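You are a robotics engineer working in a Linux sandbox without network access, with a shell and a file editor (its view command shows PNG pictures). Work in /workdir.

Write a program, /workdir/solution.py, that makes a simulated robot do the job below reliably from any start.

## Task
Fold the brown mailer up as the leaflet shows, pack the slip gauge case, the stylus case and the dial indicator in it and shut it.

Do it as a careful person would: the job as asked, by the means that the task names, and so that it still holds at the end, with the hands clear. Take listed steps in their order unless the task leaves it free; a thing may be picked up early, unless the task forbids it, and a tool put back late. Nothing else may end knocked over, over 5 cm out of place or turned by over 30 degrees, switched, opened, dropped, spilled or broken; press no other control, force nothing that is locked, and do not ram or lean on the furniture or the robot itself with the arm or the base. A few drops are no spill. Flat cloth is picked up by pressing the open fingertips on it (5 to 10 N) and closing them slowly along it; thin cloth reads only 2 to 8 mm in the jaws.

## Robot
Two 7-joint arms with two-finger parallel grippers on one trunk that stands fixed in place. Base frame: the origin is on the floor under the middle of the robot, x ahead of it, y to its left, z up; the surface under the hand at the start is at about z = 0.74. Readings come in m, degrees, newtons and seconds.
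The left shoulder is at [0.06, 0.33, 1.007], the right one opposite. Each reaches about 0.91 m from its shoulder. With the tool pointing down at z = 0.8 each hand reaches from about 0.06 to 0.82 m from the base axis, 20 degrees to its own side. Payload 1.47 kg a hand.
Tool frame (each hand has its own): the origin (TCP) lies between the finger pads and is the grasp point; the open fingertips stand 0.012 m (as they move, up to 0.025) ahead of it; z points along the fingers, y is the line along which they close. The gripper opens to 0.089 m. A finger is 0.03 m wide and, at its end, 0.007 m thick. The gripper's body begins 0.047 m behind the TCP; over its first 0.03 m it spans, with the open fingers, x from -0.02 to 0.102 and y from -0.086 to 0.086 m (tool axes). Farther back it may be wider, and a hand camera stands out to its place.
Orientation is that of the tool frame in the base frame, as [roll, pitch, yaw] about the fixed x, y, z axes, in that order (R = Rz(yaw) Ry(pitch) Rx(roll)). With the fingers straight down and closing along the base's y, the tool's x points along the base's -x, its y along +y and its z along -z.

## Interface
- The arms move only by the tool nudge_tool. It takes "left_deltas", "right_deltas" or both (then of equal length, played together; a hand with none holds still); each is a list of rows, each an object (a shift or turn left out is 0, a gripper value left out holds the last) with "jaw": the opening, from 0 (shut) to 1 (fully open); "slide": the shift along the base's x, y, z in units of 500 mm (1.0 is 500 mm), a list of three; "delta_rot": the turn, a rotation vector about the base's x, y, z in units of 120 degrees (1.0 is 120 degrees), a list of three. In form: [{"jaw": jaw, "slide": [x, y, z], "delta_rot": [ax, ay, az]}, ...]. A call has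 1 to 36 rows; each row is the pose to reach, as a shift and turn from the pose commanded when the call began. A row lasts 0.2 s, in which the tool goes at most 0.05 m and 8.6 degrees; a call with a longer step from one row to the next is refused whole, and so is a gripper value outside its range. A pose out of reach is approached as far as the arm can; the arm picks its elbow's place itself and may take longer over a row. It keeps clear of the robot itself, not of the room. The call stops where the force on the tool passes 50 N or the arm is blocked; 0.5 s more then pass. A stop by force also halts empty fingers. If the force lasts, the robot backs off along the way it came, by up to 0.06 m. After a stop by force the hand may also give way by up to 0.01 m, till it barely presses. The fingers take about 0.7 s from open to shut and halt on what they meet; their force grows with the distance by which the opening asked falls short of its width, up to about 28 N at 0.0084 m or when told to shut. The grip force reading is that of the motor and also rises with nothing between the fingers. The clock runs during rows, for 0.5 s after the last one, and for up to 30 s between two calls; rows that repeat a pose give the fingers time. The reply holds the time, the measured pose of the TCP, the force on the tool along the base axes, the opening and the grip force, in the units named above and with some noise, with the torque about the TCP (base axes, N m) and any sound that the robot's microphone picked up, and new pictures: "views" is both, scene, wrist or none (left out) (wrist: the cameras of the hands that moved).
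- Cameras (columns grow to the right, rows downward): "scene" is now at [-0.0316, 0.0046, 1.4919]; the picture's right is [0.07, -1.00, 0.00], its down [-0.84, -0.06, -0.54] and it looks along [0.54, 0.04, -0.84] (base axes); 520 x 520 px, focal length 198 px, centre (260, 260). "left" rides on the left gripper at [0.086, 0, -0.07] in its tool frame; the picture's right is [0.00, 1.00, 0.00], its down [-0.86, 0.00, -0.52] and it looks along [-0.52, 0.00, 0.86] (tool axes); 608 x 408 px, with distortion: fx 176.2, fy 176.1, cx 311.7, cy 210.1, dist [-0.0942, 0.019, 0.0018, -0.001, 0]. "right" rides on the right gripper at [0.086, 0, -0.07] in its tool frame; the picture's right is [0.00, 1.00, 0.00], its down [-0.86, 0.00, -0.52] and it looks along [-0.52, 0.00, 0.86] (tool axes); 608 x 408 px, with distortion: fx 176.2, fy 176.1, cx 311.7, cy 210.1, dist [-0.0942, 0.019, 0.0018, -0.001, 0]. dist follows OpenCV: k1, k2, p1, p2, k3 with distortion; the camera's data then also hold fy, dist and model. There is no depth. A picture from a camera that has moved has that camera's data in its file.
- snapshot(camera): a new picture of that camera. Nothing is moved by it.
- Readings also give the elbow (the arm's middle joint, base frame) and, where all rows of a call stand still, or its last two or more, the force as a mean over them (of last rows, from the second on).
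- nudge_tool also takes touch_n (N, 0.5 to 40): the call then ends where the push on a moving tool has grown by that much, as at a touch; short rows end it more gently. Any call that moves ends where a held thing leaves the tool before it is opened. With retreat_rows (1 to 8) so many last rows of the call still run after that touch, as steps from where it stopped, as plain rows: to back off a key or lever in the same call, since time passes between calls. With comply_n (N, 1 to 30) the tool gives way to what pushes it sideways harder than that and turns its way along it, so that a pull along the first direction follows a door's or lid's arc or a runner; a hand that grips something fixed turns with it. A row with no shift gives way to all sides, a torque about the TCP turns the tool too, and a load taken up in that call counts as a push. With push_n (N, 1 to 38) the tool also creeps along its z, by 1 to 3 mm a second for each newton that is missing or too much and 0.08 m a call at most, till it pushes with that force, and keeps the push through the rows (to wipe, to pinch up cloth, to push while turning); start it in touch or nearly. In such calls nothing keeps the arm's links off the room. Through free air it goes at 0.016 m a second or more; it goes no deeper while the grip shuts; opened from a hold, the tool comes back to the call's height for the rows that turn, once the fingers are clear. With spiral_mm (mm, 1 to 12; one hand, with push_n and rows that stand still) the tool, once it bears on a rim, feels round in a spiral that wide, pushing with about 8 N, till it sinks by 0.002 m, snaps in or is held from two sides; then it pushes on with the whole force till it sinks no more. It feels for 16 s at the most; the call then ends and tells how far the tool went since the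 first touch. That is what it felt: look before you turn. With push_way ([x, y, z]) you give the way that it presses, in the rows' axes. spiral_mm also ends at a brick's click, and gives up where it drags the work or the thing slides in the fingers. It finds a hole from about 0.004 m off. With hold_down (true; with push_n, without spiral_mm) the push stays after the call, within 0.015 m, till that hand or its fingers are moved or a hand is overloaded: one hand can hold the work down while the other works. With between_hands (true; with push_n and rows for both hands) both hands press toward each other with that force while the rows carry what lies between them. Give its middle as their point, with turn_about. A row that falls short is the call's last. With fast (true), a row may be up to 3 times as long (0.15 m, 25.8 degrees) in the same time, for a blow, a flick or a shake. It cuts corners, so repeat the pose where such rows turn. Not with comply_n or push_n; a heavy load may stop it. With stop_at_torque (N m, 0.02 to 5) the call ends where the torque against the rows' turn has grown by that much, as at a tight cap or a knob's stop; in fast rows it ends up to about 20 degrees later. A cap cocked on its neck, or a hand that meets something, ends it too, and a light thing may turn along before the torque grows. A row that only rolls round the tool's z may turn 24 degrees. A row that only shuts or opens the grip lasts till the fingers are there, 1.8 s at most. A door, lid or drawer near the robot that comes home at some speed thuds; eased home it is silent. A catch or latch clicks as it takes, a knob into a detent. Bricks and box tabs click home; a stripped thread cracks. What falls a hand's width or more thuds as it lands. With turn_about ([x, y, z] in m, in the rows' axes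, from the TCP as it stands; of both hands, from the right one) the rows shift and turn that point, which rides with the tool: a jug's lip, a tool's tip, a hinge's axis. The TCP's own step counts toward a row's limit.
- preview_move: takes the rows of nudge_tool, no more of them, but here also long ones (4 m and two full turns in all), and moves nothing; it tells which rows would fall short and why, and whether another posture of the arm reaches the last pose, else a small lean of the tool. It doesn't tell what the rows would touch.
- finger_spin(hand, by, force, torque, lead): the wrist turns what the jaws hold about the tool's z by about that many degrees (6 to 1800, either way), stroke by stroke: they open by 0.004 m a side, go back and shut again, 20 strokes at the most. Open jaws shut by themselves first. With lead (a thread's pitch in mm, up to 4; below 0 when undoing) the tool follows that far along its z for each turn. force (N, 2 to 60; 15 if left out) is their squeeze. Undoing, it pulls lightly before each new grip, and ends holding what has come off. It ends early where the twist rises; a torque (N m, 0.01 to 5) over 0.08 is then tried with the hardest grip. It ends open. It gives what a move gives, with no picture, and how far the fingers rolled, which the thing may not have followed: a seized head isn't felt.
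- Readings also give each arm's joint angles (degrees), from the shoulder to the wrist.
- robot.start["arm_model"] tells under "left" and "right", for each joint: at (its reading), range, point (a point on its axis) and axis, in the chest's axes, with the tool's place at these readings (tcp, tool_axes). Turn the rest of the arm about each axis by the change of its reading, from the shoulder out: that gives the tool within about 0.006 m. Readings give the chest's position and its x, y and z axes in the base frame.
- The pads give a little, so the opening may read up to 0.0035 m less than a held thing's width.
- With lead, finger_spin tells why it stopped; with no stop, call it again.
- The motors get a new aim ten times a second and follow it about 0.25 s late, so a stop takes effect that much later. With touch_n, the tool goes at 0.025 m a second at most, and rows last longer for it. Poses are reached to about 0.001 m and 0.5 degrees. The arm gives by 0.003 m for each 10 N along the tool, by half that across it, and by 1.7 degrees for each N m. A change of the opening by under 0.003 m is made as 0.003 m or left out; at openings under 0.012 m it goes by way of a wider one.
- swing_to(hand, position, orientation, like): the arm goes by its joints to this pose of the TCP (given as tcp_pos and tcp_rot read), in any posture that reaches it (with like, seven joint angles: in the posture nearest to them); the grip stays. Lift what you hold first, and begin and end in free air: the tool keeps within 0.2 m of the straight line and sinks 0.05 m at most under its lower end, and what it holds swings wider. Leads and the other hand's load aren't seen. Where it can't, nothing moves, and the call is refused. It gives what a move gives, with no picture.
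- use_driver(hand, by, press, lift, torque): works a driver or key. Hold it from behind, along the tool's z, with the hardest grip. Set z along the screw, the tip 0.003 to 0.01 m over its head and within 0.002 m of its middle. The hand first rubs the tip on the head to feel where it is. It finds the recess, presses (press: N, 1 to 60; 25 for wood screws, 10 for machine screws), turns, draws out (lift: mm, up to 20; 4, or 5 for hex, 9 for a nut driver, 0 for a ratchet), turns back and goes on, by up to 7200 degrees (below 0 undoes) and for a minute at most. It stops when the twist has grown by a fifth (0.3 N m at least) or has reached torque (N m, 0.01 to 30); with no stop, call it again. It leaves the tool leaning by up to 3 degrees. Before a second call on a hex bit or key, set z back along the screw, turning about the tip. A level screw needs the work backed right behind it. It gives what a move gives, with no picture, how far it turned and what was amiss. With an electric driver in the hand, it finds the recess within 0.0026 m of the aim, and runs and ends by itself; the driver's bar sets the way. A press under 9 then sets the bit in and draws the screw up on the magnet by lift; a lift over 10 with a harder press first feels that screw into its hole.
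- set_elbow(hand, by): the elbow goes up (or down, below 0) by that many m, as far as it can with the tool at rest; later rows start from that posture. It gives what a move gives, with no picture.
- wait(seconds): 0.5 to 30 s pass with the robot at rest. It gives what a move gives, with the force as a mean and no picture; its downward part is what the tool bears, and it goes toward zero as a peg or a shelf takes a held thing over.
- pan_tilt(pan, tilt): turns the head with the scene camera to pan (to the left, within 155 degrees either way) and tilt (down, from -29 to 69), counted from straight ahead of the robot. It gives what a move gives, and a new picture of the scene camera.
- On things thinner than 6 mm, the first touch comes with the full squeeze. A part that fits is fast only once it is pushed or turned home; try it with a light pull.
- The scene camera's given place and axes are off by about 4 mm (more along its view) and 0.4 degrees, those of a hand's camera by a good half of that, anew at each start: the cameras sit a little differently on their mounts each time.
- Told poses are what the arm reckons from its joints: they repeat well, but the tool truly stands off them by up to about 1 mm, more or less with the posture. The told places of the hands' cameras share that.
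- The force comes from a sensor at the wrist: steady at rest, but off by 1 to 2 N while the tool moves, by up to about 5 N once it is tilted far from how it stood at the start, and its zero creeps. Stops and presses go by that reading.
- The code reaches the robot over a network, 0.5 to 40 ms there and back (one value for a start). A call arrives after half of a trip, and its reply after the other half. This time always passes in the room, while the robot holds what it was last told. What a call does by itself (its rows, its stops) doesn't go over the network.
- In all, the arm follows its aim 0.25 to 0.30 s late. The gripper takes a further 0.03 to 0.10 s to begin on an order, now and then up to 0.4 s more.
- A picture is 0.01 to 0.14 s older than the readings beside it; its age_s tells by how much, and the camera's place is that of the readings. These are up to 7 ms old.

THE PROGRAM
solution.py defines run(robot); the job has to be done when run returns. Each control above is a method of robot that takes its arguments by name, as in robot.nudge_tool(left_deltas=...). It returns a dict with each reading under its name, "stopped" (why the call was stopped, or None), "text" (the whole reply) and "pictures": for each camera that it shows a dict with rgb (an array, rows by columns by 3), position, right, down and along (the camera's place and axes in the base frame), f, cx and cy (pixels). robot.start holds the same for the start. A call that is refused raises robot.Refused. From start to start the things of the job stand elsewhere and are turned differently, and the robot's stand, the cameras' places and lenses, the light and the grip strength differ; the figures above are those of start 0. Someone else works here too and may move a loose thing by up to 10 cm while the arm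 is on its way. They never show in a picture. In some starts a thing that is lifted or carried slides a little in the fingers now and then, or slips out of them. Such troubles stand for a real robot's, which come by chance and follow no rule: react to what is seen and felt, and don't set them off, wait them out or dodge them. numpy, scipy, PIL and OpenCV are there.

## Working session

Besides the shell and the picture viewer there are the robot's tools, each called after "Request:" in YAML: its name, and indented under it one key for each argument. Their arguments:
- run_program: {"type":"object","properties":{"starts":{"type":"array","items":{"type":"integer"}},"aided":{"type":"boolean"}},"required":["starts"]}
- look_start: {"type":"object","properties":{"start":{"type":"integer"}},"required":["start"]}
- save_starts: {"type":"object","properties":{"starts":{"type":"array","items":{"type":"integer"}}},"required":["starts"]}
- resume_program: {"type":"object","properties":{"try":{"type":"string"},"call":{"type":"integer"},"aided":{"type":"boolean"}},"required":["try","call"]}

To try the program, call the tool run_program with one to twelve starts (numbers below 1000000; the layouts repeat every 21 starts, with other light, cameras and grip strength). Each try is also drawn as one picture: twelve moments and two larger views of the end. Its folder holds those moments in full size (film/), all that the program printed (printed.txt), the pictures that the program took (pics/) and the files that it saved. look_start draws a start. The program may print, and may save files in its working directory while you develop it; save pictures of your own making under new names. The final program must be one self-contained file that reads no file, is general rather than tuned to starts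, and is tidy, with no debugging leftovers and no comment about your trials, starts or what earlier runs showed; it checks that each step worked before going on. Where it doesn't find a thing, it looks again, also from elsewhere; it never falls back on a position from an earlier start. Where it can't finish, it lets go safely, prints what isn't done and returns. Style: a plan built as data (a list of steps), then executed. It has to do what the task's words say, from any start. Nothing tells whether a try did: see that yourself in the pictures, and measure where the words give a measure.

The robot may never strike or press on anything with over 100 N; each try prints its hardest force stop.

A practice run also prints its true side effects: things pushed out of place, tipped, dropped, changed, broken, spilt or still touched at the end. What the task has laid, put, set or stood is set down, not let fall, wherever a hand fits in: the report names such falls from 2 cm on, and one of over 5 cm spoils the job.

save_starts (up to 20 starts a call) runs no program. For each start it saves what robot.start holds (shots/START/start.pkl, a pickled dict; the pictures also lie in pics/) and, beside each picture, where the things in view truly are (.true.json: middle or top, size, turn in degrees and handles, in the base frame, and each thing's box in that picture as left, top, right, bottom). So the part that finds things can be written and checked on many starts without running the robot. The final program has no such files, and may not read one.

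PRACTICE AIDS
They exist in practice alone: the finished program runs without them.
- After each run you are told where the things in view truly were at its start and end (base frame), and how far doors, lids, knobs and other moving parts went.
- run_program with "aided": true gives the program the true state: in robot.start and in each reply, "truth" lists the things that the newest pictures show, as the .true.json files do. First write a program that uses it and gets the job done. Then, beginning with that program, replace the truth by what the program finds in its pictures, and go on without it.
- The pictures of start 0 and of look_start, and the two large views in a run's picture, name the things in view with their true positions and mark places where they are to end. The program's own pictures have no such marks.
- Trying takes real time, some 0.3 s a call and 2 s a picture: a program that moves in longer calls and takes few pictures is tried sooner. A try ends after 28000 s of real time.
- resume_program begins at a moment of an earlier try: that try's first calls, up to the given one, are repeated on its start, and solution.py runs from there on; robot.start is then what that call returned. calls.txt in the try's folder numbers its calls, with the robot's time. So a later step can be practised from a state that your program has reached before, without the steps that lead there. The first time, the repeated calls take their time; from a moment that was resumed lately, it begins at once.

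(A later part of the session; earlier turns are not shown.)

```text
truly, parts that move: brown mailer right front ear turns from 90 (shut) to 0 (open) degrees: -0 at the start, -1 to 172 on the way, 89.6 at the end; brown mailer left inner wall turns from 90 (shut) to 0 (open) degrees: 0 at the start, 0 to 102.2 on the way, 88.9 at the end; brown mailer front wall turns from 90 (shut) to 0 (open) degrees: 0 at the start, 0 to 134.8 on the way, 89.2 at the end; brown mailer left wall top turns from 90 (shut) to 0 (open) degrees: 0 at the start, -0.7 to 98.4 on the way, 90.5 at the end; brown mailer left outer wall turns from 90 (shut) to 0 (open) degrees: 0 at the start, -0.1 to 90.4 on the way, 89.6 at the end; brown mailer left front ear turns from 90 (shut) to 0 (open) degrees: -0 at the start, -1 to 172 on the way, 89.5 at the end; brown mailer right outer wall turns from 90 (shut) to 0 (open) degrees: 0 at the start, 0 to 90.4 on the way, 89.6 at the end; brown mailer right wall top turns from 90 (shut) to 0 (open) degrees: 0 at the start, 0 to 98.1 on the way, 89.5 at the end
Could not pack the slip gauge case: the slip gauge case slipped out of the fingers.
The mailer is folded, packed and shut.

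start 108: the program ran to its end; ended at 599 s after 333 calls; force stops 0; side effects: none; picture: runs/057_start108/film.png
truly, at the start (base frame, m): brown mailer middle [0.568, -0.117, 0.741], turned -140.0 degrees; slip gauge case middle [0.354, -0.309, 0.749], turned 143.0 degrees; brown mailer inside top [0.571, -0.12, 0.743], turned -140.0 degrees; stylus case middle [0.469, -0.378, 0.748], turned 73.0 degrees; dial indicator middle [0.4, 0.201, 0.748], turned 48.0 degrees; brown mailer right inner wall middle [0.413, -0.246, 0.741], turned to 0.0 degrees (shut 90.0, open 0.0); brown mailer right wall top middle [0.44, -0.224, 0.741], turned to 0.0 degrees (shut 90.0, open 0.0); brown mailer right outer wall middle [0.468, -0.201, 0.741], turned to 0.0 degrees (shut 90.0, open 0.0); brown mailer left front ear middle [0.603, 0.032, 0.741], turned to -0.0 degrees (shut 90.0, open 0.0); brown mailer right front ear middle [0.415, -0.124, 0.741], turned to -0.0 degrees (shut 90.0, open 0.0); brown mailer front wall middle [0.509, -0.045, 0.741], turned to 0.0 degrees (shut 90.0, open 0.0); brown mailer right back ear middle [0.534, -0.267, 0.741], turned to 0.0 degrees (shut 90.0, open 0.0); brown mailer left outer wall middle [0.669, -0.033, 0.741], turned to 0.0 degrees (shut 90.0, open 0.0); brown mailer right lid wing middle [0.603, -0.332, 0.741], turned to 0.0 degrees (shut 90.0, open 0.0); brown mailer left wall top middle [0.697, -0.01, 0.741], turned to 0.0 degrees (shut 90.0, open 0.0); brown mailer left inner wall middle [0.724, 0.012, 0.741], turned to 0.0 degrees (shut 90.0, open 0.0)
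truly, at the end (base frame, m): brown mailer left wall top middle [0.477, 0.086, 0.806], turned to 91.2 degrees (shut 90.0, open 0.0); brown mailer right wall top middle [0.478, -0.104, 0.807], turned to 89.9 degrees (shut 90.0, open 0.0); brown mailer left lid wing middle [0.477, 0.078, 0.78], turned to 89.1 degrees (shut 90.0, open 0.0); brown mailer right lid wing middle [0.478, -0.097, 0.78], turned to 89.1 degrees (shut 90.0, open 0.0); brown mailer left outer wall middle [0.477, 0.089, 0.774], turned to 89.6 degrees (shut 90.0, open 0.0); brown mailer right outer wall middle [0.478, -0.108, 0.774], turned to 89.6 degrees (shut 90.0, open 0.0); brown mailer left inner wall middle [0.477, 0.082, 0.774], turned to 88.2 degrees (shut 90.0, open 0.0); brown mailer right inner wall middle [0.478, -0.101, 0.775], turned to 89.5 degrees (shut 90.0, open 0.0); brown mailer lid middle [0.478, -0.009, 0.804], turned to 91.0 degrees (shut 90.0, open 0.0); brown mailer front wall middle [0.415, -0.01, 0.774], turned to 89.2 degrees (shut 90.0, open 0.0); brown mailer tuck flap middle [0.418, -0.009, 0.773], turned to 88.6 degrees (shut 90.0, open 0.0); brown mailer back wall middle [0.538, -0.009, 0.774], turned to 91.2 degrees (shut 90.0, open 0.0); leaflet middle [0.769, 0.39, 0.873], turned -104.0 degrees
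truly, parts that move: brown mailer right inner wall turns from 90 (shut) to 0 (open) degrees: 0 at the start, 0 to 103.8 on the way, 89.5 at the end; brown mailer right wall top turns from 90 (shut) to 0 (open) degrees: 0 at the start, 0 to 97.5 on the way, 89.9 at the end; brown mailer right outer wall turns from 90 (shut) to 0 (open) degrees: 0 at the start, 0 to 90.4 on the way, 89.6 at the end; brown mailer left front ear turns from 90 (shut) to 0 (open) degrees: -0 at the start, -0.5 to 172 on the way, 89.5 at the end; brown mailer right front ear turns from 90 (shut) to 0 (open) degrees: -0 at the start, -0.5 to 172 on the way, 89.6 at the end; brown mailer front wall turns from 90 (shut) to 0 (open) degrees: 0 at the start, 0 to 134.4 on the way, 89.2 at the end; brown mailer right back ear turns from 90 (shut) to 0 (open) degrees: 0 at the start, -6.3 to 172 on the way, 89.6 at the end; brown mailer left outer wall turns from 90 (shut) to 0 (open) degrees: 0 at the start, -0.1 to 90.4 on the way, 89.6 at the end
The mailer is folded, packed and shut.

start 109: the program ran to its end; ended at 649 s after 356 calls; force stops 0; side effects: none; picture: runs/057_start109/film.png
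truly, at the start (base frame, m): brown mailer middle [0.517, 0.112, 0.741], turned 45.0 degrees; slip gauge case middle [0.506, -0.218, 0.749], turned 51.0 degrees; brown mailer inside top [0.514, 0.115, 0.743], turned 45.0 degrees; stylus case middle [0.638, -0.21, 0.748], turned 12.0 degrees; dial indicator middle [0.465, 0.409, 0.748], turned 56.0 degrees; brown mailer left front ear middle [0.497, -0.04, 0.741], turned to -0.0 degrees (shut 90.0, open 0.0); brown mailer left inner wall middle [0.375, -0.032, 0.741], turned to 0.0 degrees (shut 90.0, open 0.0); brown mailer left wall top middle [0.4, -0.007, 0.741], turned to 0.0 degrees (shut 90.0, open 0.0); brown mailer left outer wall middle [0.425, 0.019, 0.741], turned to 0.0 degrees (shut 90.0, open 0.0); brown mailer right lid wing middle [0.462, 0.323, 0.741], turned to 0.0 degrees (shut 90.0, open 0.0); brown mailer right back ear middle [0.537, 0.264, 0.741], turned to 0.0 degrees (shut 90.0, open 0.0); brown mailer lid middle [0.384, 0.243, 0.741], turned to -0.0 degrees (shut 90.0, open 0.0); brown mailer front wall middle [0.584, 0.046, 0.741], turned to 0.0 degrees (shut 90.0, open 0.0); brown mailer back wall middle [0.45, 0.178, 0.741], turned to -0.0 degrees (shut 90.0, open 0.0); brown mailer left back ear middle [0.365, 0.09, 0.741], turned to 0.0 degrees (shut 90.0, open 0.0); brown mailer right wall top middle [0.634, 0.231, 0.741], turned to 0.0 degrees (shut 90.0, open 0.0)
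truly, at the end (base frame, m): brown mailer left wall top middle [0.494, 0.088, 0.806], turned to 91.0 degrees (shut 90.0, open 0.0); brown mailer right wall top middle [0.495, -0.103, 0.806], turned to 92.0 degrees (shut 90.0, open 0.0); brown mailer left lid wing middle [0.495, 0.08, 0.78], turned to 89.1 degrees (shut 90.0, open 0.0); brown mailer right lid wing middle [0.496, -0.095, 0.78], turned to 89.1 degrees (shut 90.0, open 0.0); brown mailer left outer wall middle [0.494, 0.091, 0.774], turned to 89.6 degrees (shut 90.0, open 0.0); brown mailer right outer wall middle [0.495, -0.106, 0.774], turned to 89.6 degrees (shut 90.0, open 0.0); brown mailer left inner wall middle [0.494, 0.084, 0.774], turned to 88.3 degrees (shut 90.0, open 0.0); brown mailer right inner wall middle [0.495, -0.099, 0.774], turned to 87.3 degrees (shut 90.0, open 0.0); brown mailer lid middle [0.495, -0.008, 0.804], turned to 91.0 degrees (shut 90.0, open 0.0); brown mailer front wall middle [0.433, -0.008, 0.774], turned to 89.2 degrees (shut 90.0, open 0.0); brown mailer tuck flap middle [0.436, -0.008, 0.773], turned to 88.6 degrees (shut 90.0, open 0.0); brown mailer back wall middle [0.556, -0.007, 0.774], turned to 91.2 degrees (shut 90.0, open 0.0)
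truly, parts that move: brown mailer left front ear turns from 90 (shut) to 0 (open) degrees: -0 at the start, -1.4 to 172 on the way, 89.5 at the end; brown mailer left inner wall turns from 90 (shut) to 0 (open) degrees: 0 at the start, 0 to 104.2 on the way, 88.3 at the end; brown mailer left wall top turns from 90 (shut) to 0 (open) degrees: 0 at the start, -0.7 to 98.3 on the way, 91 at the end; brown mailer left outer wall turns from 90 (shut) to 0 (open) degrees: 0 at the start, -0.2 to 90.4 on the way, 89.6 at the end; brown mailer right lid wing turns from 90 (shut) to 0 (open) degrees: 0 at the start, -4.2 to 90.6 on the way, 89.1 at the end; brown mailer right back ear turns from 90 (shut) to 0 (open) degrees: 0 at the start, -5.4 to 172 on the way, 89.6 at the end; brown mailer lid turns from 90 (shut) to 0 (open) degrees: -0 at the start, -3.1 to 91 on the way, 91 at the end; brown mailer front wall turns from 90 (shut) to 0 (open) degrees: 0 at the start, 0 to 135.1 on the way, 89.2 at the end
The mailer is folded, packed and shut.

start 110: the program ran to its end; ended at 104 s after 88 calls; force stops 0; side effects: none; picture: runs/057_start110/film.png
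truly, at the start (base frame, m): brown mailer middle [0.533, 0.061, 0.741], turned -72.0 degrees; slip gauge case middle [0.455, -0.161, 0.749], turned -162.0 degrees; brown mailer inside top [0.537, 0.062, 0.743], turned -72.0 degrees; stylus case middle [0.38, -0.051, 0.748], turned -154.0 degrees; dial indicator middle [0.654, 0.423, 0.748], turned 61.0 degrees; brown mailer left inner wall middle [0.47, 0.253, 0.741], turned to 0.0 degrees (shut 90.0, open 0.0); brown mailer left wall top middle [0.481, 0.22, 0.741], turned to 0.0 degrees (shut 90.0, open 0.0); brown mailer left front ear middle [0.407, 0.149, 0.741], turned to -0.0 degrees (shut 90.0, open 0.0); brown mailer left outer wall middle [0.492, 0.186, 0.741], turned to 0.0 degrees (shut 90.0, open 0.0); brown mailer right front ear middle [0.483, -0.084, 0.741], turned to -0.0 degrees (shut 90.0, open 0.0); brown mailer front wall middle [0.444, 0.032, 0.741], turned to 0.0 degrees (shut 90.0, open 0.0); brown mailer left back ear middle [0.583, 0.206, 0.741], turned to 0.0 degrees (shut 90.0, open 0.0); brown mailer right outer wall middle [0.574, -0.063, 0.741], turned to 0.0 degrees (shut 90.0, open 0.0); brown mailer right wall top middle [0.585, -0.097, 0.741], turned to 0.0 degrees (shut 90.0, open 0.0); brown mailer right inner wall middle [0.596, -0.131, 0.741], turned to 0.0 degrees (shut 90.0, open 0.0); brown mailer back wall middle [0.623, 0.09, 0.741], turned to -0.0 degrees (shut 90.0, open 0.0)
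truly, at the end (base frame, m): brown mailer middle [0.533, 0.061, 0.741], turned -72.0 degrees; slip gauge case middle [0.455, -0.161, 0.749], turned -162.0 degrees; brown mailer inside top [0.537, 0.062, 0.743], turned -72.0 degrees; stylus case middle [0.38, -0.051, 0.748], turned -154.0 degrees; dial indicator middle [0.654, 0.423, 0.748], turned 61.0 degrees; brown mailer left wall top middle [0.481, 0.22, 0.741], turned to 0.0 degrees (shut 90.0, open 0.0); brown mailer left inner wall middle [0.47, 0.253, 0.741], turned to 0.0 degrees (shut 90.0, open 0.0); brown mailer left outer wall middle [0.492, 0.186, 0.741], turned to 0.0 degrees (shut 90.0, open 0.0); brown mailer left front ear middle [0.407, 0.149, 0.741], turned to -0.0 degrees (shut 90.0, open 0.0); brown mailer left back ear middle [0.583, 0.206, 0.741], turned to 0.0 degrees (shut 90.0, open 0.0); brown mailer right front ear middle [0.483, -0.084, 0.741], turned to -0.0 degrees (shut 90.0, open 0.0); brown mailer right inner wall middle [0.596, -0.131, 0.741], turned to 0.0 degrees (shut 90.0, open 0.0); brown mailer right wall top middle [0.585, -0.097, 0.741], turned to 0.0 degrees (shut 90.0, open 0.0); brown mailer right outer wall middle [0.574, -0.063, 0.741], turned to 0.0 degrees (shut 90.0, open 0.0); brown mailer front wall middle [0.444, 0.032, 0.741], turned to 0.0 degrees (shut 90.0, open 0.0); brown mailer back wall middle [0.623, 0.09, 0.741], turned to -0.0 degrees (shut 90.0, open 0.0)
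truly, parts that move: brown mailer left inner wall turns from 90 (shut) to 0 (open) degrees: 0 at the start, 0 to 0 on the way, 0 at the end; brown mailer left wall top turns from 90 (shut) to 0 (open) degrees: 0 at the start, 0 to 0 on the way, 0 at the end; brown mailer left front ear turns from 90 (shut) to 0 (open) degrees: -0 at the start, -0 to -0 on the way, -0 at the end; brown mailer left outer wall turns from 90 (shut) to 0 (open) degrees: 0 at the start, 0 to 0 on the way, 0 at the end; brown mailer right front ear turns from 90 (shut) to 0 (open) degrees: -0 at the start, -0 to -0 on the way, -0 at the end; brown mailer front wall turns from 90 (shut) to 0 (open) degrees: 0 at the start, 0 to 0 on the way, 0 at the end; brown mailer left back ear turns from 90 (shut) to 0 (open) degrees: 0 at the start, 0 to 0 on the way, 0 at the end; brown mailer right outer wall turns from 90 (shut) to 0 (open) degrees: 0 at the start, 0 to 0 on the way, 0 at the end
Could not make room and slide the blank to the work place: the blank is not to be seen.
Could not make room and slide the blank to the work place: the blank is not to be seen.
Could not make room and slide the blank to the work place: the blank is not to be seen.
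Could not make room and slide the blank to the work place: the blank is not to be seen.
Could not make room and slide the blank to the work place: the blank is not to be seen.
Could not make room and slide the blank to the work place: the blank is not to be seen.
Not done: make room and slide the blank to the work place; calibrate the hand cameras; fold the front wall up; fold the back wall up; fold the right ears in; fold the left ears in; set the walls square; roll the right wall over its ears; click the right tabs home; take hold of the right wall; let go of the left ears; roll the left wall over its ears; click the left tabs home; let go of the right wall; bring the elbows up; pack the slip gauge case; pack the stylus case; pack the dial indicator; take hold of the wings; fold the wings in; take hold of the tuck flap; fold the tuck flap; shut the lid; make sure that the lid stays shut.

start 111: the program ran to its end; ended at 583 s after 334 calls; force stops 0; side effects: none; picture: runs/057_start111/film.png
truly, at the start (base frame, m): brown mailer middle [0.475, -0.025, 0.741], turned -41.0 degrees; slip gauge case middle [0.553, -0.343, 0.749], turned 88.0 degrees; brown mailer inside top [0.478, -0.022, 0.743], turned -41.0 degrees; stylus case middle [0.404, -0.259, 0.748], turned 49.0 degrees; dial indicator middle [0.562, 0.285, 0.748], turned 18.0 degrees; brown mailer left back ear middle [0.443, 0.125, 0.741], turned to 0.0 degrees (shut 90.0, open 0.0); brown mailer left lid wing middle [0.513, 0.189, 0.741], turned to 0.0 degrees (shut 90.0, open 0.0); brown mailer right front ear middle [0.507, -0.176, 0.741], turned to -0.0 degrees (shut 90.0, open 0.0); brown mailer left outer wall middle [0.376, 0.06, 0.741], turned to 0.0 degrees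 (shut 90.0, open 0.0); brown mailer left wall top middle [0.349, 0.084, 0.741], turned to 0.0 degrees (shut 90.0, open 0.0); brown mailer left inner wall middle [0.322, 0.107, 0.741], turned to 0.0 degrees (shut 90.0, open 0.0); brown mailer back wall middle [0.537, 0.046, 0.741], turned to -0.0 degrees (shut 90.0, open 0.0); brown mailer lid middle [0.597, 0.116, 0.741], turned to -0.0 degrees (shut 90.0, open 0.0); brown mailer front wall middle [0.414, -0.096, 0.741], turned to 0.0 degrees (shut 90.0, open 0.0); brown mailer right wall top middle [0.601, -0.135, 0.741], turned to 0.0 degrees (shut 90.0, open 0.0); brown mailer right outer wall middle [0.574, -0.111, 0.741], turned to 0.0 degrees (shut 90.0, open 0.0)
truly, at the end (base frame, m): brown mailer left wall top middle [0.505, 0.085, 0.806], turned to 91.3 degrees (shut 90.0, open 0.0); brown mailer right wall top middle [0.503, -0.105, 0.806], turned to 90.8 degrees (shut 90.0, open 0.0); brown mailer left lid wing middle [0.505, 0.077, 0.78], turned to 89.1 degrees (shut 90.0, open 0.0); brown mailer left outer wall middle [0.505, 0.089, 0.774], turned to 89.6 degrees (shut 90.0, open 0.0); brown mailer right lid wing middle [0.503, -0.097, 0.78], turned to 88.9 degrees (shut 90.0, open 0.0); brown mailer left inner wall middle [0.505, 0.081, 0.774], turned to 88.1 degrees (shut 90.0, open 0.0); brown mailer right outer wall middle [0.503, -0.108, 0.774], turned to 89.6 degrees (shut 90.0, open 0.0); brown mailer right inner wall middle [0.503, -0.101, 0.774], turned to 88.7 degrees (shut 90.0, open 0.0); brown mailer lid middle [0.504, -0.01, 0.804], turned to 91.0 degrees (shut 90.0, open 0.0); brown mailer front wall middle [0.442, -0.009, 0.774], turned to 89.2 degrees (shut 90.0, open 0.0); brown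 mailer tuck flap middle [0.445, -0.009, 0.773], turned to 88.6 degrees (shut 90.0, open 0.0); brown mailer back wall middle [0.565, -0.011, 0.774], turned to 91.2 degrees (shut 90.0, open 0.0)
truly, parts that move: brown mailer left back ear turns from 90 (shut) to 0 (open) degrees: 0 at the start, -6.4 to 172 on the way, 89.6 at the end; brown mailer left lid wing turns from 90 (shut) to 0 (open) degrees: 0 at the start, -5 to 90.6 on the way, 89.1 at the end; brown mailer right front ear turns from 90 (shut) to 0 (open) degrees: -0 at the start, -0.6 to 172 on the way, 89.6 at the end; brown mailer left outer wall turns from 90 (shut) to 0 (open) degrees: 0 at the start, -0.1 to 90.4 on the way, 89.6 at the end; brown mailer left wall top turns from 90 (shut) to 0 (open) degrees: 0 at the start, -0.7 to 99.1 on the way, 91.3 at the end; brown mailer left inner wall turns from 90 (shut) to 0 (open) degrees: 0 at the start, 0 to 108.3 on the way, 88.1 at the end; brown mailer back wall turns from 90 (shut) to 0 (open) degrees: -0 at the start, -0.3 to 91.2 on the way, 91.2 at the end; brown mailer lid turns from 90 (shut) to 0 (open) degrees: -0 at the start, -3.3 to 91 on the way, 91 at the end
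The mailer is folded, packed and shut.

start 112: the program ran to its end; ended at 732 s after 413 calls; force stops 0; side effects: none; picture: runs/057_start112/film.png
truly, at the start (base frame, m): brown mailer middle [0.46, 0.044, 0.741], turned -85.0 degrees; slip gauge case middle [0.461, -0.329, 0.749], turned 128.0 degrees; brown mailer inside top [0.464, 0.045, 0.743], turned -85.0 degrees; stylus case middle [0.682, -0.268, 0.748], turned -74.0 degrees; dial indicator middle [0.582, 0.28, 0.748], turned 108.0 degrees; brown mailer left lid wing middle [0.638, 0.17, 0.741], turned to 0.0 degrees (shut 90.0, open 0.0); brown mailer left back ear middle [0.543, 0.174, 0.741], turned to 0.0 degrees (shut 90.0, open 0.0); brown mailer lid middle [0.646, 0.059, 0.741], turned to -0.0 degrees (shut 90.0, open 0.0); brown mailer back wall middle [0.554, 0.052, 0.741], turned to -0.0 degrees (shut 90.0, open 0.0); brown mailer left outer wall middle [0.45, 0.175, 0.741], turned to 0.0 degrees (shut 90.0, open 0.0); brown mailer left wall top middle [0.447, 0.211, 0.741], turned to 0.0 degrees (shut 90.0, open 0.0); brown mailer tuck flap middle [0.734, 0.066, 0.741], turned to -0.0 degrees (shut 90.0, open 0.0); brown mailer left inner wall middle [0.444, 0.246, 0.741], turned to 0.0 degrees (shut 90.0, open 0.0); brown mailer right lid wing middle [0.656, -0.052, 0.741], turned to 0.0 degrees (shut 90.0, open 0.0); brown mailer right back ear middle [0.562, -0.07, 0.741], turned to 0.0 degrees (shut 90.0, open 0.0); brown mailer left front ear middle [0.358, 0.159, 0.741], turned to -0.0 degrees (shut 90.0, open 0.0)
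truly, at the end (base frame, m): brown mailer left wall top middle [0.501, 0.086, 0.806], turned to 90.8 degrees (shut 90.0, open 0.0); brown mailer right wall top middle [0.497, -0.104, 0.806], turned to 91.8 degrees (shut 90.0, open 0.0); brown mailer left lid wing middle [0.501, 0.079, 0.78], turned to 89.1 degrees (shut 90.0, open 0.0); brown mailer left outer wall middle [0.501, 0.09, 0.774], turned to 89.6 degrees (shut 90.0, open 0.0); brown mailer right lid wing middle [0.498, -0.096, 0.78], turned to 88.9 degrees (shut 90.0, open 0.0); brown mailer right outer wall middle [0.497, -0.107, 0.774], turned to 89.6 degrees (shut 90.0, open 0.0); brown mailer left inner wall middle [0.501, 0.083, 0.774], turned to 88.6 degrees (shut 90.0, open 0.0); brown mailer right inner wall middle [0.498, -0.1, 0.774], turned to 87.8 degrees (shut 90.0, open 0.0); brown mailer lid middle [0.499, -0.009, 0.804], turned to 91.0 degrees (shut 90.0, open 0.0); brown mailer front wall middle [0.437, -0.008, 0.774], turned to 89.2 degrees (shut 90.0, open 0.0); brown mailer tuck flap middle [0.44, -0.008, 0.773], turned to 88.6 degrees (shut 90.0, open 0.0); brown mailer back wall middle [0.56, -0.01, 0.774], turned to 91.2 degrees (shut 90.0, open 0.0)
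truly, parts that move: brown mailer left lid wing turns from 90 (shut) to 0 (open) degrees: 0 at the start, -4.7 to 90.9 on the way, 89.1 at the end; brown mailer left back ear turns from 90 (shut) to 0 (open) degrees: 0 at the start, -6.4 to 172 on the way, 89.6 at the end; brown mailer lid turns from 90 (shut) to 0 (open) degrees: -0 at the start, -3.5 to 91 on the way, 91 at the end; brown mailer back wall turns from 90 (shut) to 0 (open) degrees: -0 at the start, -0.2 to 91.2 on the way, 91.2 at the end; brown mailer left outer wall turns from 90 (shut) to 0 (open) degrees: 0 at the start, -0.1 to 90.4 on the way, 89.6 at the end; brown mailer left wall top turns from 90 (shut) to 0 (open) degrees: 0 at the start, -0.7 to 98.6 on the way, 90.8 at the end; brown mailer tuck flap turns from 90 (shut) to 0 (open) degrees: -0 at the start, -0.2 to 120 on the way, 88.6 at the end; brown mailer left inner wall turns from 90 (shut) to 0 (open) degrees: 0 at the start, 0 to 105.3 on the way, 88.6 at the end
Could not pack the stylus case: the stylus case slipped out of the fingers.
Could not pack the stylus case: the stylus case slipped out of the fingers.
Could not pack the dial indicator: the dial indicator slipped out of the fingers.
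The mailer is folded, packed and shut.

start 113: the program ran to its end; ended at 592 s after 327 calls; force stops 0; side effects: none; picture: runs/057_start113/film.png
truly, at the start (base frame, m): brown mailer middle [0.46, 0.08, 0.741], turned -57.0 degrees; slip gauge case middle [0.344, -0.241, 0.749], turned 14.0 degrees; brown mailer inside top [0.463, 0.083, 0.743], turned -57.0 degrees; stylus case middle [0.541, -0.206, 0.748], turned 148.0 degrees; dial indicator middle [0.421, 0.407, 0.748], turned 74.0 degrees; brown mailer left outer wall middle [0.389, 0.191, 0.741], turned to 0.0 degrees (shut 90.0, open 0.0); brown mailer left wall top middle [0.369, 0.221, 0.741], turned to 0.0 degrees (shut 90.0, open 0.0); brown mailer left back ear middle [0.471, 0.234, 0.741], turned to 0.0 degrees (shut 90.0, open 0.0); brown mailer left inner wall middle [0.35, 0.25, 0.741], turned to 0.0 degrees (shut 90.0, open 0.0); brown mailer left front ear middle [0.315, 0.133, 0.741], turned to -0.0 degrees (shut 90.0, open 0.0); brown mailer back wall middle [0.539, 0.131, 0.741], turned to -0.0 degrees (shut 90.0, open 0.0); brown mailer left lid wing middle [0.557, 0.275, 0.741], turned to 0.0 degrees (shut 90.0, open 0.0); brown mailer right front ear middle [0.448, -0.073, 0.741], turned to -0.0 degrees (shut 90.0, open 0.0); brown mailer front wall middle [0.381, 0.03, 0.741], turned to 0.0 degrees (shut 90.0, open 0.0); brown mailer lid middle [0.616, 0.181, 0.741], turned to -0.0 degrees (shut 90.0, open 0.0); brown mailer right outer wall middle [0.53, -0.03, 0.741], turned to 0.0 degrees (shut 90.0, open 0.0)
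truly, at the end (base frame, m): brown mailer right wall top middle [0.497, -0.105, 0.806], turned to 91.9 degrees (shut 90.0, open 0.0); brown mailer left wall top middle [0.497, 0.085, 0.806], turned to 91.0 degrees (shut 90.0, open 0.0); brown mailer right lid wing middle [0.497, -0.097, 0.78], turned to 89.1 degrees (shut 90.0, open 0.0); brown mailer left lid wing middle [0.498, 0.077, 0.78], turned to 89.1 degrees (shut 90.0, open 0.0); brown mailer right outer wall middle [0.497, -0.108, 0.774], turned to 89.6 degrees (shut 90.0, open 0.0); brown mailer left outer wall middle [0.497, 0.089, 0.774], turned to 89.6 degrees (shut 90.0, open 0.0); brown mailer right inner wall middle [0.497, -0.101, 0.774], turned to 87.5 degrees (shut 90.0, open 0.0); brown mailer left inner wall middle [0.497, 0.081, 0.774], turned to 88.4 degrees (shut 90.0, open 0.0); brown mailer lid middle [0.497, -0.01, 0.804], turned to 91.0 degrees (shut 90.0, open 0.0); brown mailer front wall middle [0.435, -0.01, 0.774], turned to 89.2 degrees (shut 90.0, open 0.0); brown mailer tuck flap middle [0.438, -0.01, 0.773], turned to 88.6 degrees (shut 90.0, open 0.0); brown mailer back wall middle [0.558, -0.01, 0.774], turned to 91.2 degrees (shut 90.0, open 0.0)
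truly, parts that move: brown mailer left outer wall turns from 90 (shut) to 0 (open) degrees: 0 at the start, -0.1 to 90.4 on the way, 89.6 at the end; brown mailer left wall top turns from 90 (shut) to 0 (open) degrees: 0 at the start, -0.7 to 99.1 on the way, 91 at the end; brown mailer left back ear turns from 90 (shut) to 0 (open) degrees: 0 at the start, -6.5 to 172 on the way, 89.6 at the end; brown mailer left inner wall turns from 90 (shut) to 0 (open) degrees: 0 at the start, 0 to 109.6 on the way, 88.4 at the end; brown mailer left front ear turns from 90 (shut) to 0 (open) degrees: -0 at the start, -0.5 to 172 on the way, 89.5 at the end; brown mailer back wall turns from 90 (shut) to 0 (open) degrees: -0 at the start, -0 to 91.2 on the way, 91.2 at the end; brown mailer left lid wing turns from 90 (shut) to 0 (open) degrees: 0 at the start, -5.1 to 90.6 on the way, 89.1 at the end; brown mailer right front ear turns from 90 (shut) to 0 (open) degrees: -0 at the start, -0.5 to 172 on the way, 89.6 at the end
The mailer is folded, packed and shut.

start 114: the program ran to its end; ended at 615 s after 345 calls; force stops 0; side effects: none; picture: runs/057_start114/film.png
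truly, at the start (base frame, m): brown mailer middle [0.468, -0.032, 0.741], turned -106.0 degrees; slip gauge case middle [0.486, -0.341, 0.749], turned -47.0 degrees; brown mailer inside top [0.472, -0.033, 0.743], turned -106.0 degrees; stylus case middle [0.707, -0.271, 0.748], turned -86.0 degrees; dial indicator middle [0.556, 0.395, 0.748], turned 161.0 degrees; brown mailer left front ear middle [0.413, 0.112, 0.741], turned to -0.0 degrees (shut 90.0, open 0.0); brown mailer left wall top middle [0.515, 0.128, 0.741], turned to 0.0 degrees (shut 90.0, open 0.0); brown mailer left outer wall middle [0.505, 0.094, 0.741], turned to 0.0 degrees (shut 90.0, open 0.0); brown mailer left inner wall middle [0.525, 0.162, 0.741], turned to 0.0 degrees (shut 90.0, open 0.0); brown mailer right inner wall middle [0.412, -0.226, 0.741], turned to 0.0 degrees (shut 90.0, open 0.0); brown mailer right back ear middle [0.523, -0.175, 0.741], turned to 0.0 degrees (shut 90.0, open 0.0); brown mailer right wall top middle [0.422, -0.192, 0.741], turned to 0.0 degrees (shut 90.0, open 0.0); brown mailer right lid wing middle [0.617, -0.191, 0.741], turned to 0.0 degrees (shut 90.0, open 0.0); brown mailer front wall middle [0.378, -0.006, 0.741], turned to 0.0 degrees (shut 90.0, open 0.0); brown mailer right outer wall middle [0.432, -0.158, 0.741], turned to 0.0 degrees (shut 90.0, open 0.0); brown mailer left back ear middle [0.591, 0.06, 0.741], turned to 0.0 degrees (shut 90.0, open 0.0)
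truly, at the end (base frame, m): brown mailer left wall top middle [0.497, 0.086, 0.806], turned to 92.0 degrees (shut 90.0, open 0.0); brown mailer right wall top middle [0.495, -0.104, 0.806], turned to 90.5 degrees (shut 90.0, open 0.0); brown mailer left lid wing middle [0.498, 0.078, 0.78], turned to 89.1 degrees (shut 90.0, open 0.0); brown mailer right lid wing middle [0.496, -0.096, 0.78], turned to 89.0 degrees (shut 90.0, open 0.0); brown mailer left outer wall middle [0.497, 0.09, 0.774], turned to 89.6 degrees (shut 90.0, open 0.0); brown mailer right outer wall middle [0.495, -0.107, 0.774], turned to 89.6 degrees (shut 90.0, open 0.0); brown mailer left inner wall middle [0.497, 0.082, 0.774], turned to 87.3 degrees (shut 90.0, open 0.0); brown mailer right inner wall middle [0.495, -0.1, 0.774], turned to 88.9 degrees (shut 90.0, open 0.0); brown mailer lid middle [0.497, -0.009, 0.804], turned to 91.0 degrees (shut 90.0, open 0.0); brown mailer front wall middle [0.434, -0.008, 0.774], turned to 89.2 degrees (shut 90.0, open 0.0); brown mailer tuck flap middle [0.437, -0.008, 0.773], turned to 88.6 degrees (shut 90.0, open 0.0); brown mailer back wall middle [0.557, -0.01, 0.774], turned to 91.2 degrees (shut 90.0, open 0.0)
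truly, parts that move: brown mailer left front ear turns from 90 (shut) to 0 (open) degrees: -0 at the start, -1.4 to 172 on the way, 89.5 at the end; brown mailer left wall top turns from 90 (shut) to 0 (open) degrees: 0 at the start, -0.7 to 98.9 on the way, 92 at the end; brown mailer left outer wall turns from 90 (shut) to 0 (open) degrees: 0 at the start, 0 to 90.4 on the way, 89.6 at the end; brown mailer left inner wall turns from 90 (shut) to 0 (open) degrees: 0 at the start, 0 to 104.5 on the way, 87.3 at the end; brown mailer right inner wall turns from 90 (shut) to 0 (open) degrees: 0 at the start, 0 to 105.8 on the way, 88.9 at the end; brown mailer right back ear turns from 90 (shut) to 0 (open) degrees: 0 at the start, -6.3 to 172 on the way, 89.5 at the end; brown mailer right wall top turns from 90 (shut) to 0 (open) degrees: 0 at the start, 0 to 98.6 on the way, 90.5 at the end; brown mailer right lid wing turns from 90 (shut) to 0 (open) degrees: 0 at the start, -4.4 to 90.9 on the way, 89 at the end
Could not pack the stylus case: the stylus case slipped out of the fingers.
The mailer is folded, packed and shut.

start 115: the program ran to its end; ended at 625 s after 353 calls; force stops 0; side effects: none; picture: runs/057_start115/film.png
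truly, at the start (base frame, m): brown mailer middle [0.538, 0.05, 0.741], turned -105.0 degrees; slip gauge case middle [0.395, -0.307, 0.749], turned 161.0 degrees; brown mailer inside top [0.542, 0.049, 0.743], turned -105.0 degrees; stylus case middle [0.561, -0.338, 0.748], turned 43.0 degrees; dial indicator middle [0.404, 0.35, 0.748], turned 21.0 degrees; brown mailer front wall middle [0.447, 0.075, 0.741], turned to 0.0 degrees (shut 90.0, open 0.0); brown mailer left front ear middle [0.48, 0.193, 0.741], turned to -0.0 degrees (shut 90.0, open 0.0); brown mailer right inner wall middle [0.485, -0.145, 0.741], turned to 0.0 degrees (shut 90.0, open 0.0); brown mailer left outer wall middle [0.572, 0.177, 0.741], turned to 0.0 degrees (shut 90.0, open 0.0); brown mailer right wall top middle [0.494, -0.111, 0.741], turned to 0.0 degrees (shut 90.0, open 0.0); brown mailer left wall top middle [0.581, 0.211, 0.741], turned to 0.0 degrees (shut 90.0, open 0.0); brown mailer right front ear middle [0.416, -0.044, 0.741], turned to -0.0 degrees (shut 90.0, open 0.0); brown mailer right outer wall middle [0.504, -0.076, 0.741], turned to 0.0 degrees (shut 90.0, open 0.0); brown mailer left inner wall middle [0.59, 0.246, 0.741], turned to 0.0 degrees (shut 90.0, open 0.0); brown mailer back wall middle [0.629, 0.026, 0.741], turned to -0.0 degrees (shut 90.0, open 0.0); brown mailer left back ear middle [0.659, 0.145, 0.741], turned to 0.0 degrees (shut 90.0, open 0.0)
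truly, at the end (base frame, m): brown mailer left wall top middle [0.497, 0.085, 0.806], turned to 92.7 degrees (shut 90.0, open 0.0); brown mailer right wall top middle [0.496, -0.105, 0.806], turned to 92.7 degrees (shut 90.0, open 0.0); brown mailer left lid wing middle [0.497, 0.077, 0.78], turned to 89.1 degrees (shut 90.0, open 0.0); brown mailer right lid wing middle [0.496, -0.098, 0.78], turned to 88.8 degrees (shut 90.0, open 0.0); brown mailer left outer wall middle [0.497, 0.088, 0.774], turned to 89.6 degrees (shut 90.0, open 0.0); brown mailer right outer wall middle [0.496, -0.109, 0.774], turned to 89.6 degrees (shut 90.0, open 0.0); brown mailer left inner wall middle [0.497, 0.081, 0.774], turned to 86.7 degrees (shut 90.0, open 0.0); brown mailer right inner wall middle [0.496, -0.102, 0.774], turned to 86.9 degrees (shut 90.0, open 0.0); brown mailer lid middle [0.497, -0.01, 0.804], turned to 91.0 degrees (shut 90.0, open 0.0); brown mailer front wall middle [0.434, -0.01, 0.774], turned to 89.2 degrees (shut 90.0, open 0.0); brown mailer tuck flap middle [0.437, -0.01, 0.773], turned to 88.6 degrees (shut 90.0, open 0.0); brown mailer back wall middle [0.557, -0.011, 0.774], turned to 91.2 degrees (shut 90.0, open 0.0)
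truly, parts that move: brown mailer front wall turns from 90 (shut) to 0 (open) degrees: 0 at the start, 0 to 134.5 on the way, 89.2 at the end; brown mailer left front ear turns from 90 (shut) to 0 (open) degrees: -0 at the start, -0.6 to 172 on the way, 89.5 at the end; brown mailer right inner wall turns from 90 (shut) to 0 (open) degrees: 0 at the start, 0 to 104.3 on the way, 86.9 at the end; brown mailer left outer wall turns from 90 (shut) to 0 (open) degrees: 0 at the start, 0 to 90.4 on the way, 89.6 at the end; brown mailer right wall top turns from 90 (shut) to 0 (open) degrees: 0 at the start, 0 to 98.1 on the way, 92.7 at the end; brown mailer left wall top turns from 90 (shut) to 0 (open) degrees: 0 at the start, -0.7 to 99.4 on the way, 92.7 at the end; brown mailer right front ear turns from 90 (shut) to 0 (open) degrees: -0 at the start, -0.6 to 172 on the way, 89.6 at the end; brown mailer right outer wall turns from 90 (shut) to 0 (open) degrees: 0 at the start, 0 to 90.5 on the way, 89.6 at the end
Could not set the walls square: the walls do not come upright.
The mailer is folded, packed and shut.

start 116: the program ran to its end; ended at 594 s after 326 calls; force stops 0; side effects: none; picture: runs/057_start116/film.png
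truly, at the start (base frame, m): brown mailer middle [0.482, -0.116, 0.741], turned -82.0 degrees; slip gauge case middle [0.65, -0.44, 0.749], turned 90.0 degrees; brown mailer inside top [0.486, -0.116, 0.743], turned -82.0 degrees; stylus case middle [0.662, -0.304, 0.748], turned 13.0 degrees; dial indicator middle [0.615, 0.178, 0.748], turned 77.0 degrees; brown mailer left inner wall middle [0.455, 0.084, 0.741], turned to 0.0 degrees (shut 90.0, open 0.0); brown mailer left wall top middle [0.459, 0.049, 0.741], turned to 0.0 degrees (shut 90.0, open 0.0); brown mailer left outer wall middle [0.464, 0.013, 0.741], turned to 0.0 degrees (shut 90.0, open 0.0); brown mailer right inner wall middle [0.509, -0.317, 0.741], turned to 0.0 degrees (shut 90.0, open 0.0); brown mailer left back ear middle [0.557, 0.017, 0.741], turned to 0.0 degrees (shut 90.0, open 0.0); brown mailer left front ear middle [0.374, -0.008, 0.741], turned to -0.0 degrees (shut 90.0, open 0.0); brown mailer right wall top middle [0.505, -0.282, 0.741], turned to 0.0 degrees (shut 90.0, open 0.0); brown mailer right outer wall middle [0.5, -0.246, 0.741], turned to 0.0 degrees (shut 90.0, open 0.0); brown mailer right front ear middle [0.407, -0.25, 0.741], turned to -0.0 degrees (shut 90.0, open 0.0); brown mailer left lid wing middle [0.652, 0.019, 0.741], turned to 0.0 degrees (shut 90.0, open 0.0); brown mailer back wall middle [0.575, -0.104, 0.741], turned to -0.0 degrees (shut 90.0, open 0.0)
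truly, at the end (base frame, m): brown mailer left wall top middle [0.505, 0.055, 0.806], turned to 91.6 degrees (shut 90.0, open 0.0); brown mailer right wall top middle [0.501, -0.135, 0.806], turned to 91.5 degrees (shut 90.0, open 0.0); brown mailer left lid wing middle [0.505, 0.047, 0.78], turned to 89.1 degrees (shut 90.0, open 0.0); brown mailer right lid wing middle [0.501, -0.128, 0.78], turned to 88.0 degrees (shut 90.0, open 0.0); brown mailer left outer wall middle [0.505, 0.058, 0.774], turned to 89.6 degrees (shut 90.0, open 0.0); brown mailer right outer wall middle [0.501, -0.139, 0.774], turned to 89.6 degrees (shut 90.0, open 0.0); brown mailer left inner wall middle [0.505, 0.051, 0.774], turned to 87.8 degrees (shut 90.0, open 0.0); brown mailer right inner wall middle [0.501, -0.132, 0.774], turned to 88.9 degrees (shut 90.0, open 0.0); brown mailer lid middle [0.503, -0.04, 0.804], turned to 91.0 degrees (shut 90.0, open 0.0); brown mailer front wall middle [0.441, -0.039, 0.774], turned to 89.2 degrees (shut 90.0, open 0.0); brown mailer tuck flap middle [0.444, -0.039, 0.773], turned to 88.6 degrees (shut 90.0, open 0.0); brown mailer back wall middle [0.564, -0.042, 0.774], turned to 91.2 degrees (shut 90.0, open 0.0); leaflet middle [0.848, 0.281, 0.873], turned -87.0 degrees
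truly, parts that move: brown mailer left inner wall turns from 90 (shut) to 0 (open) degrees: 0 at the start, 0 to 109.5 on the way, 87.8 at the end; brown mailer left wall top turns from 90 (shut) to 0 (open) degrees: 0 at the start, -0.6 to 98.7 on the way, 91.6 at the end; brown mailer left outer wall turns from 90 (shut) to 0 (open) degrees: 0 at the start, -0.1 to 90.4 on the way, 89.6 at the end; brown mailer right inner wall turns from 90 (shut) to 0 (open) degrees: 0 at the start, 0 to 109.3 on the way, 88.9 at the end; brown mailer left back ear turns from 90 (shut) to 0 (open) degrees: 0 at the start, -5.8 to 172 on the way, 89.6 at the end; brown mailer left front ear turns from 90 (shut) to 0 (open) degrees: -0 at the start, -0.7 to 172 on the way, 89.5 at the end; brown mailer right wall top turns from 90 (shut) to 0 (open) degrees: 0 at the start, 0 to 98.5 on the way, 91.5 at the end; brown mailer right outer wall turns from 90 (shut) to 0 (open) degrees: 0 at the start, -0.1 to 90.4 on the way, 89.6 at the end
The mailer is folded, packed and shut.
```

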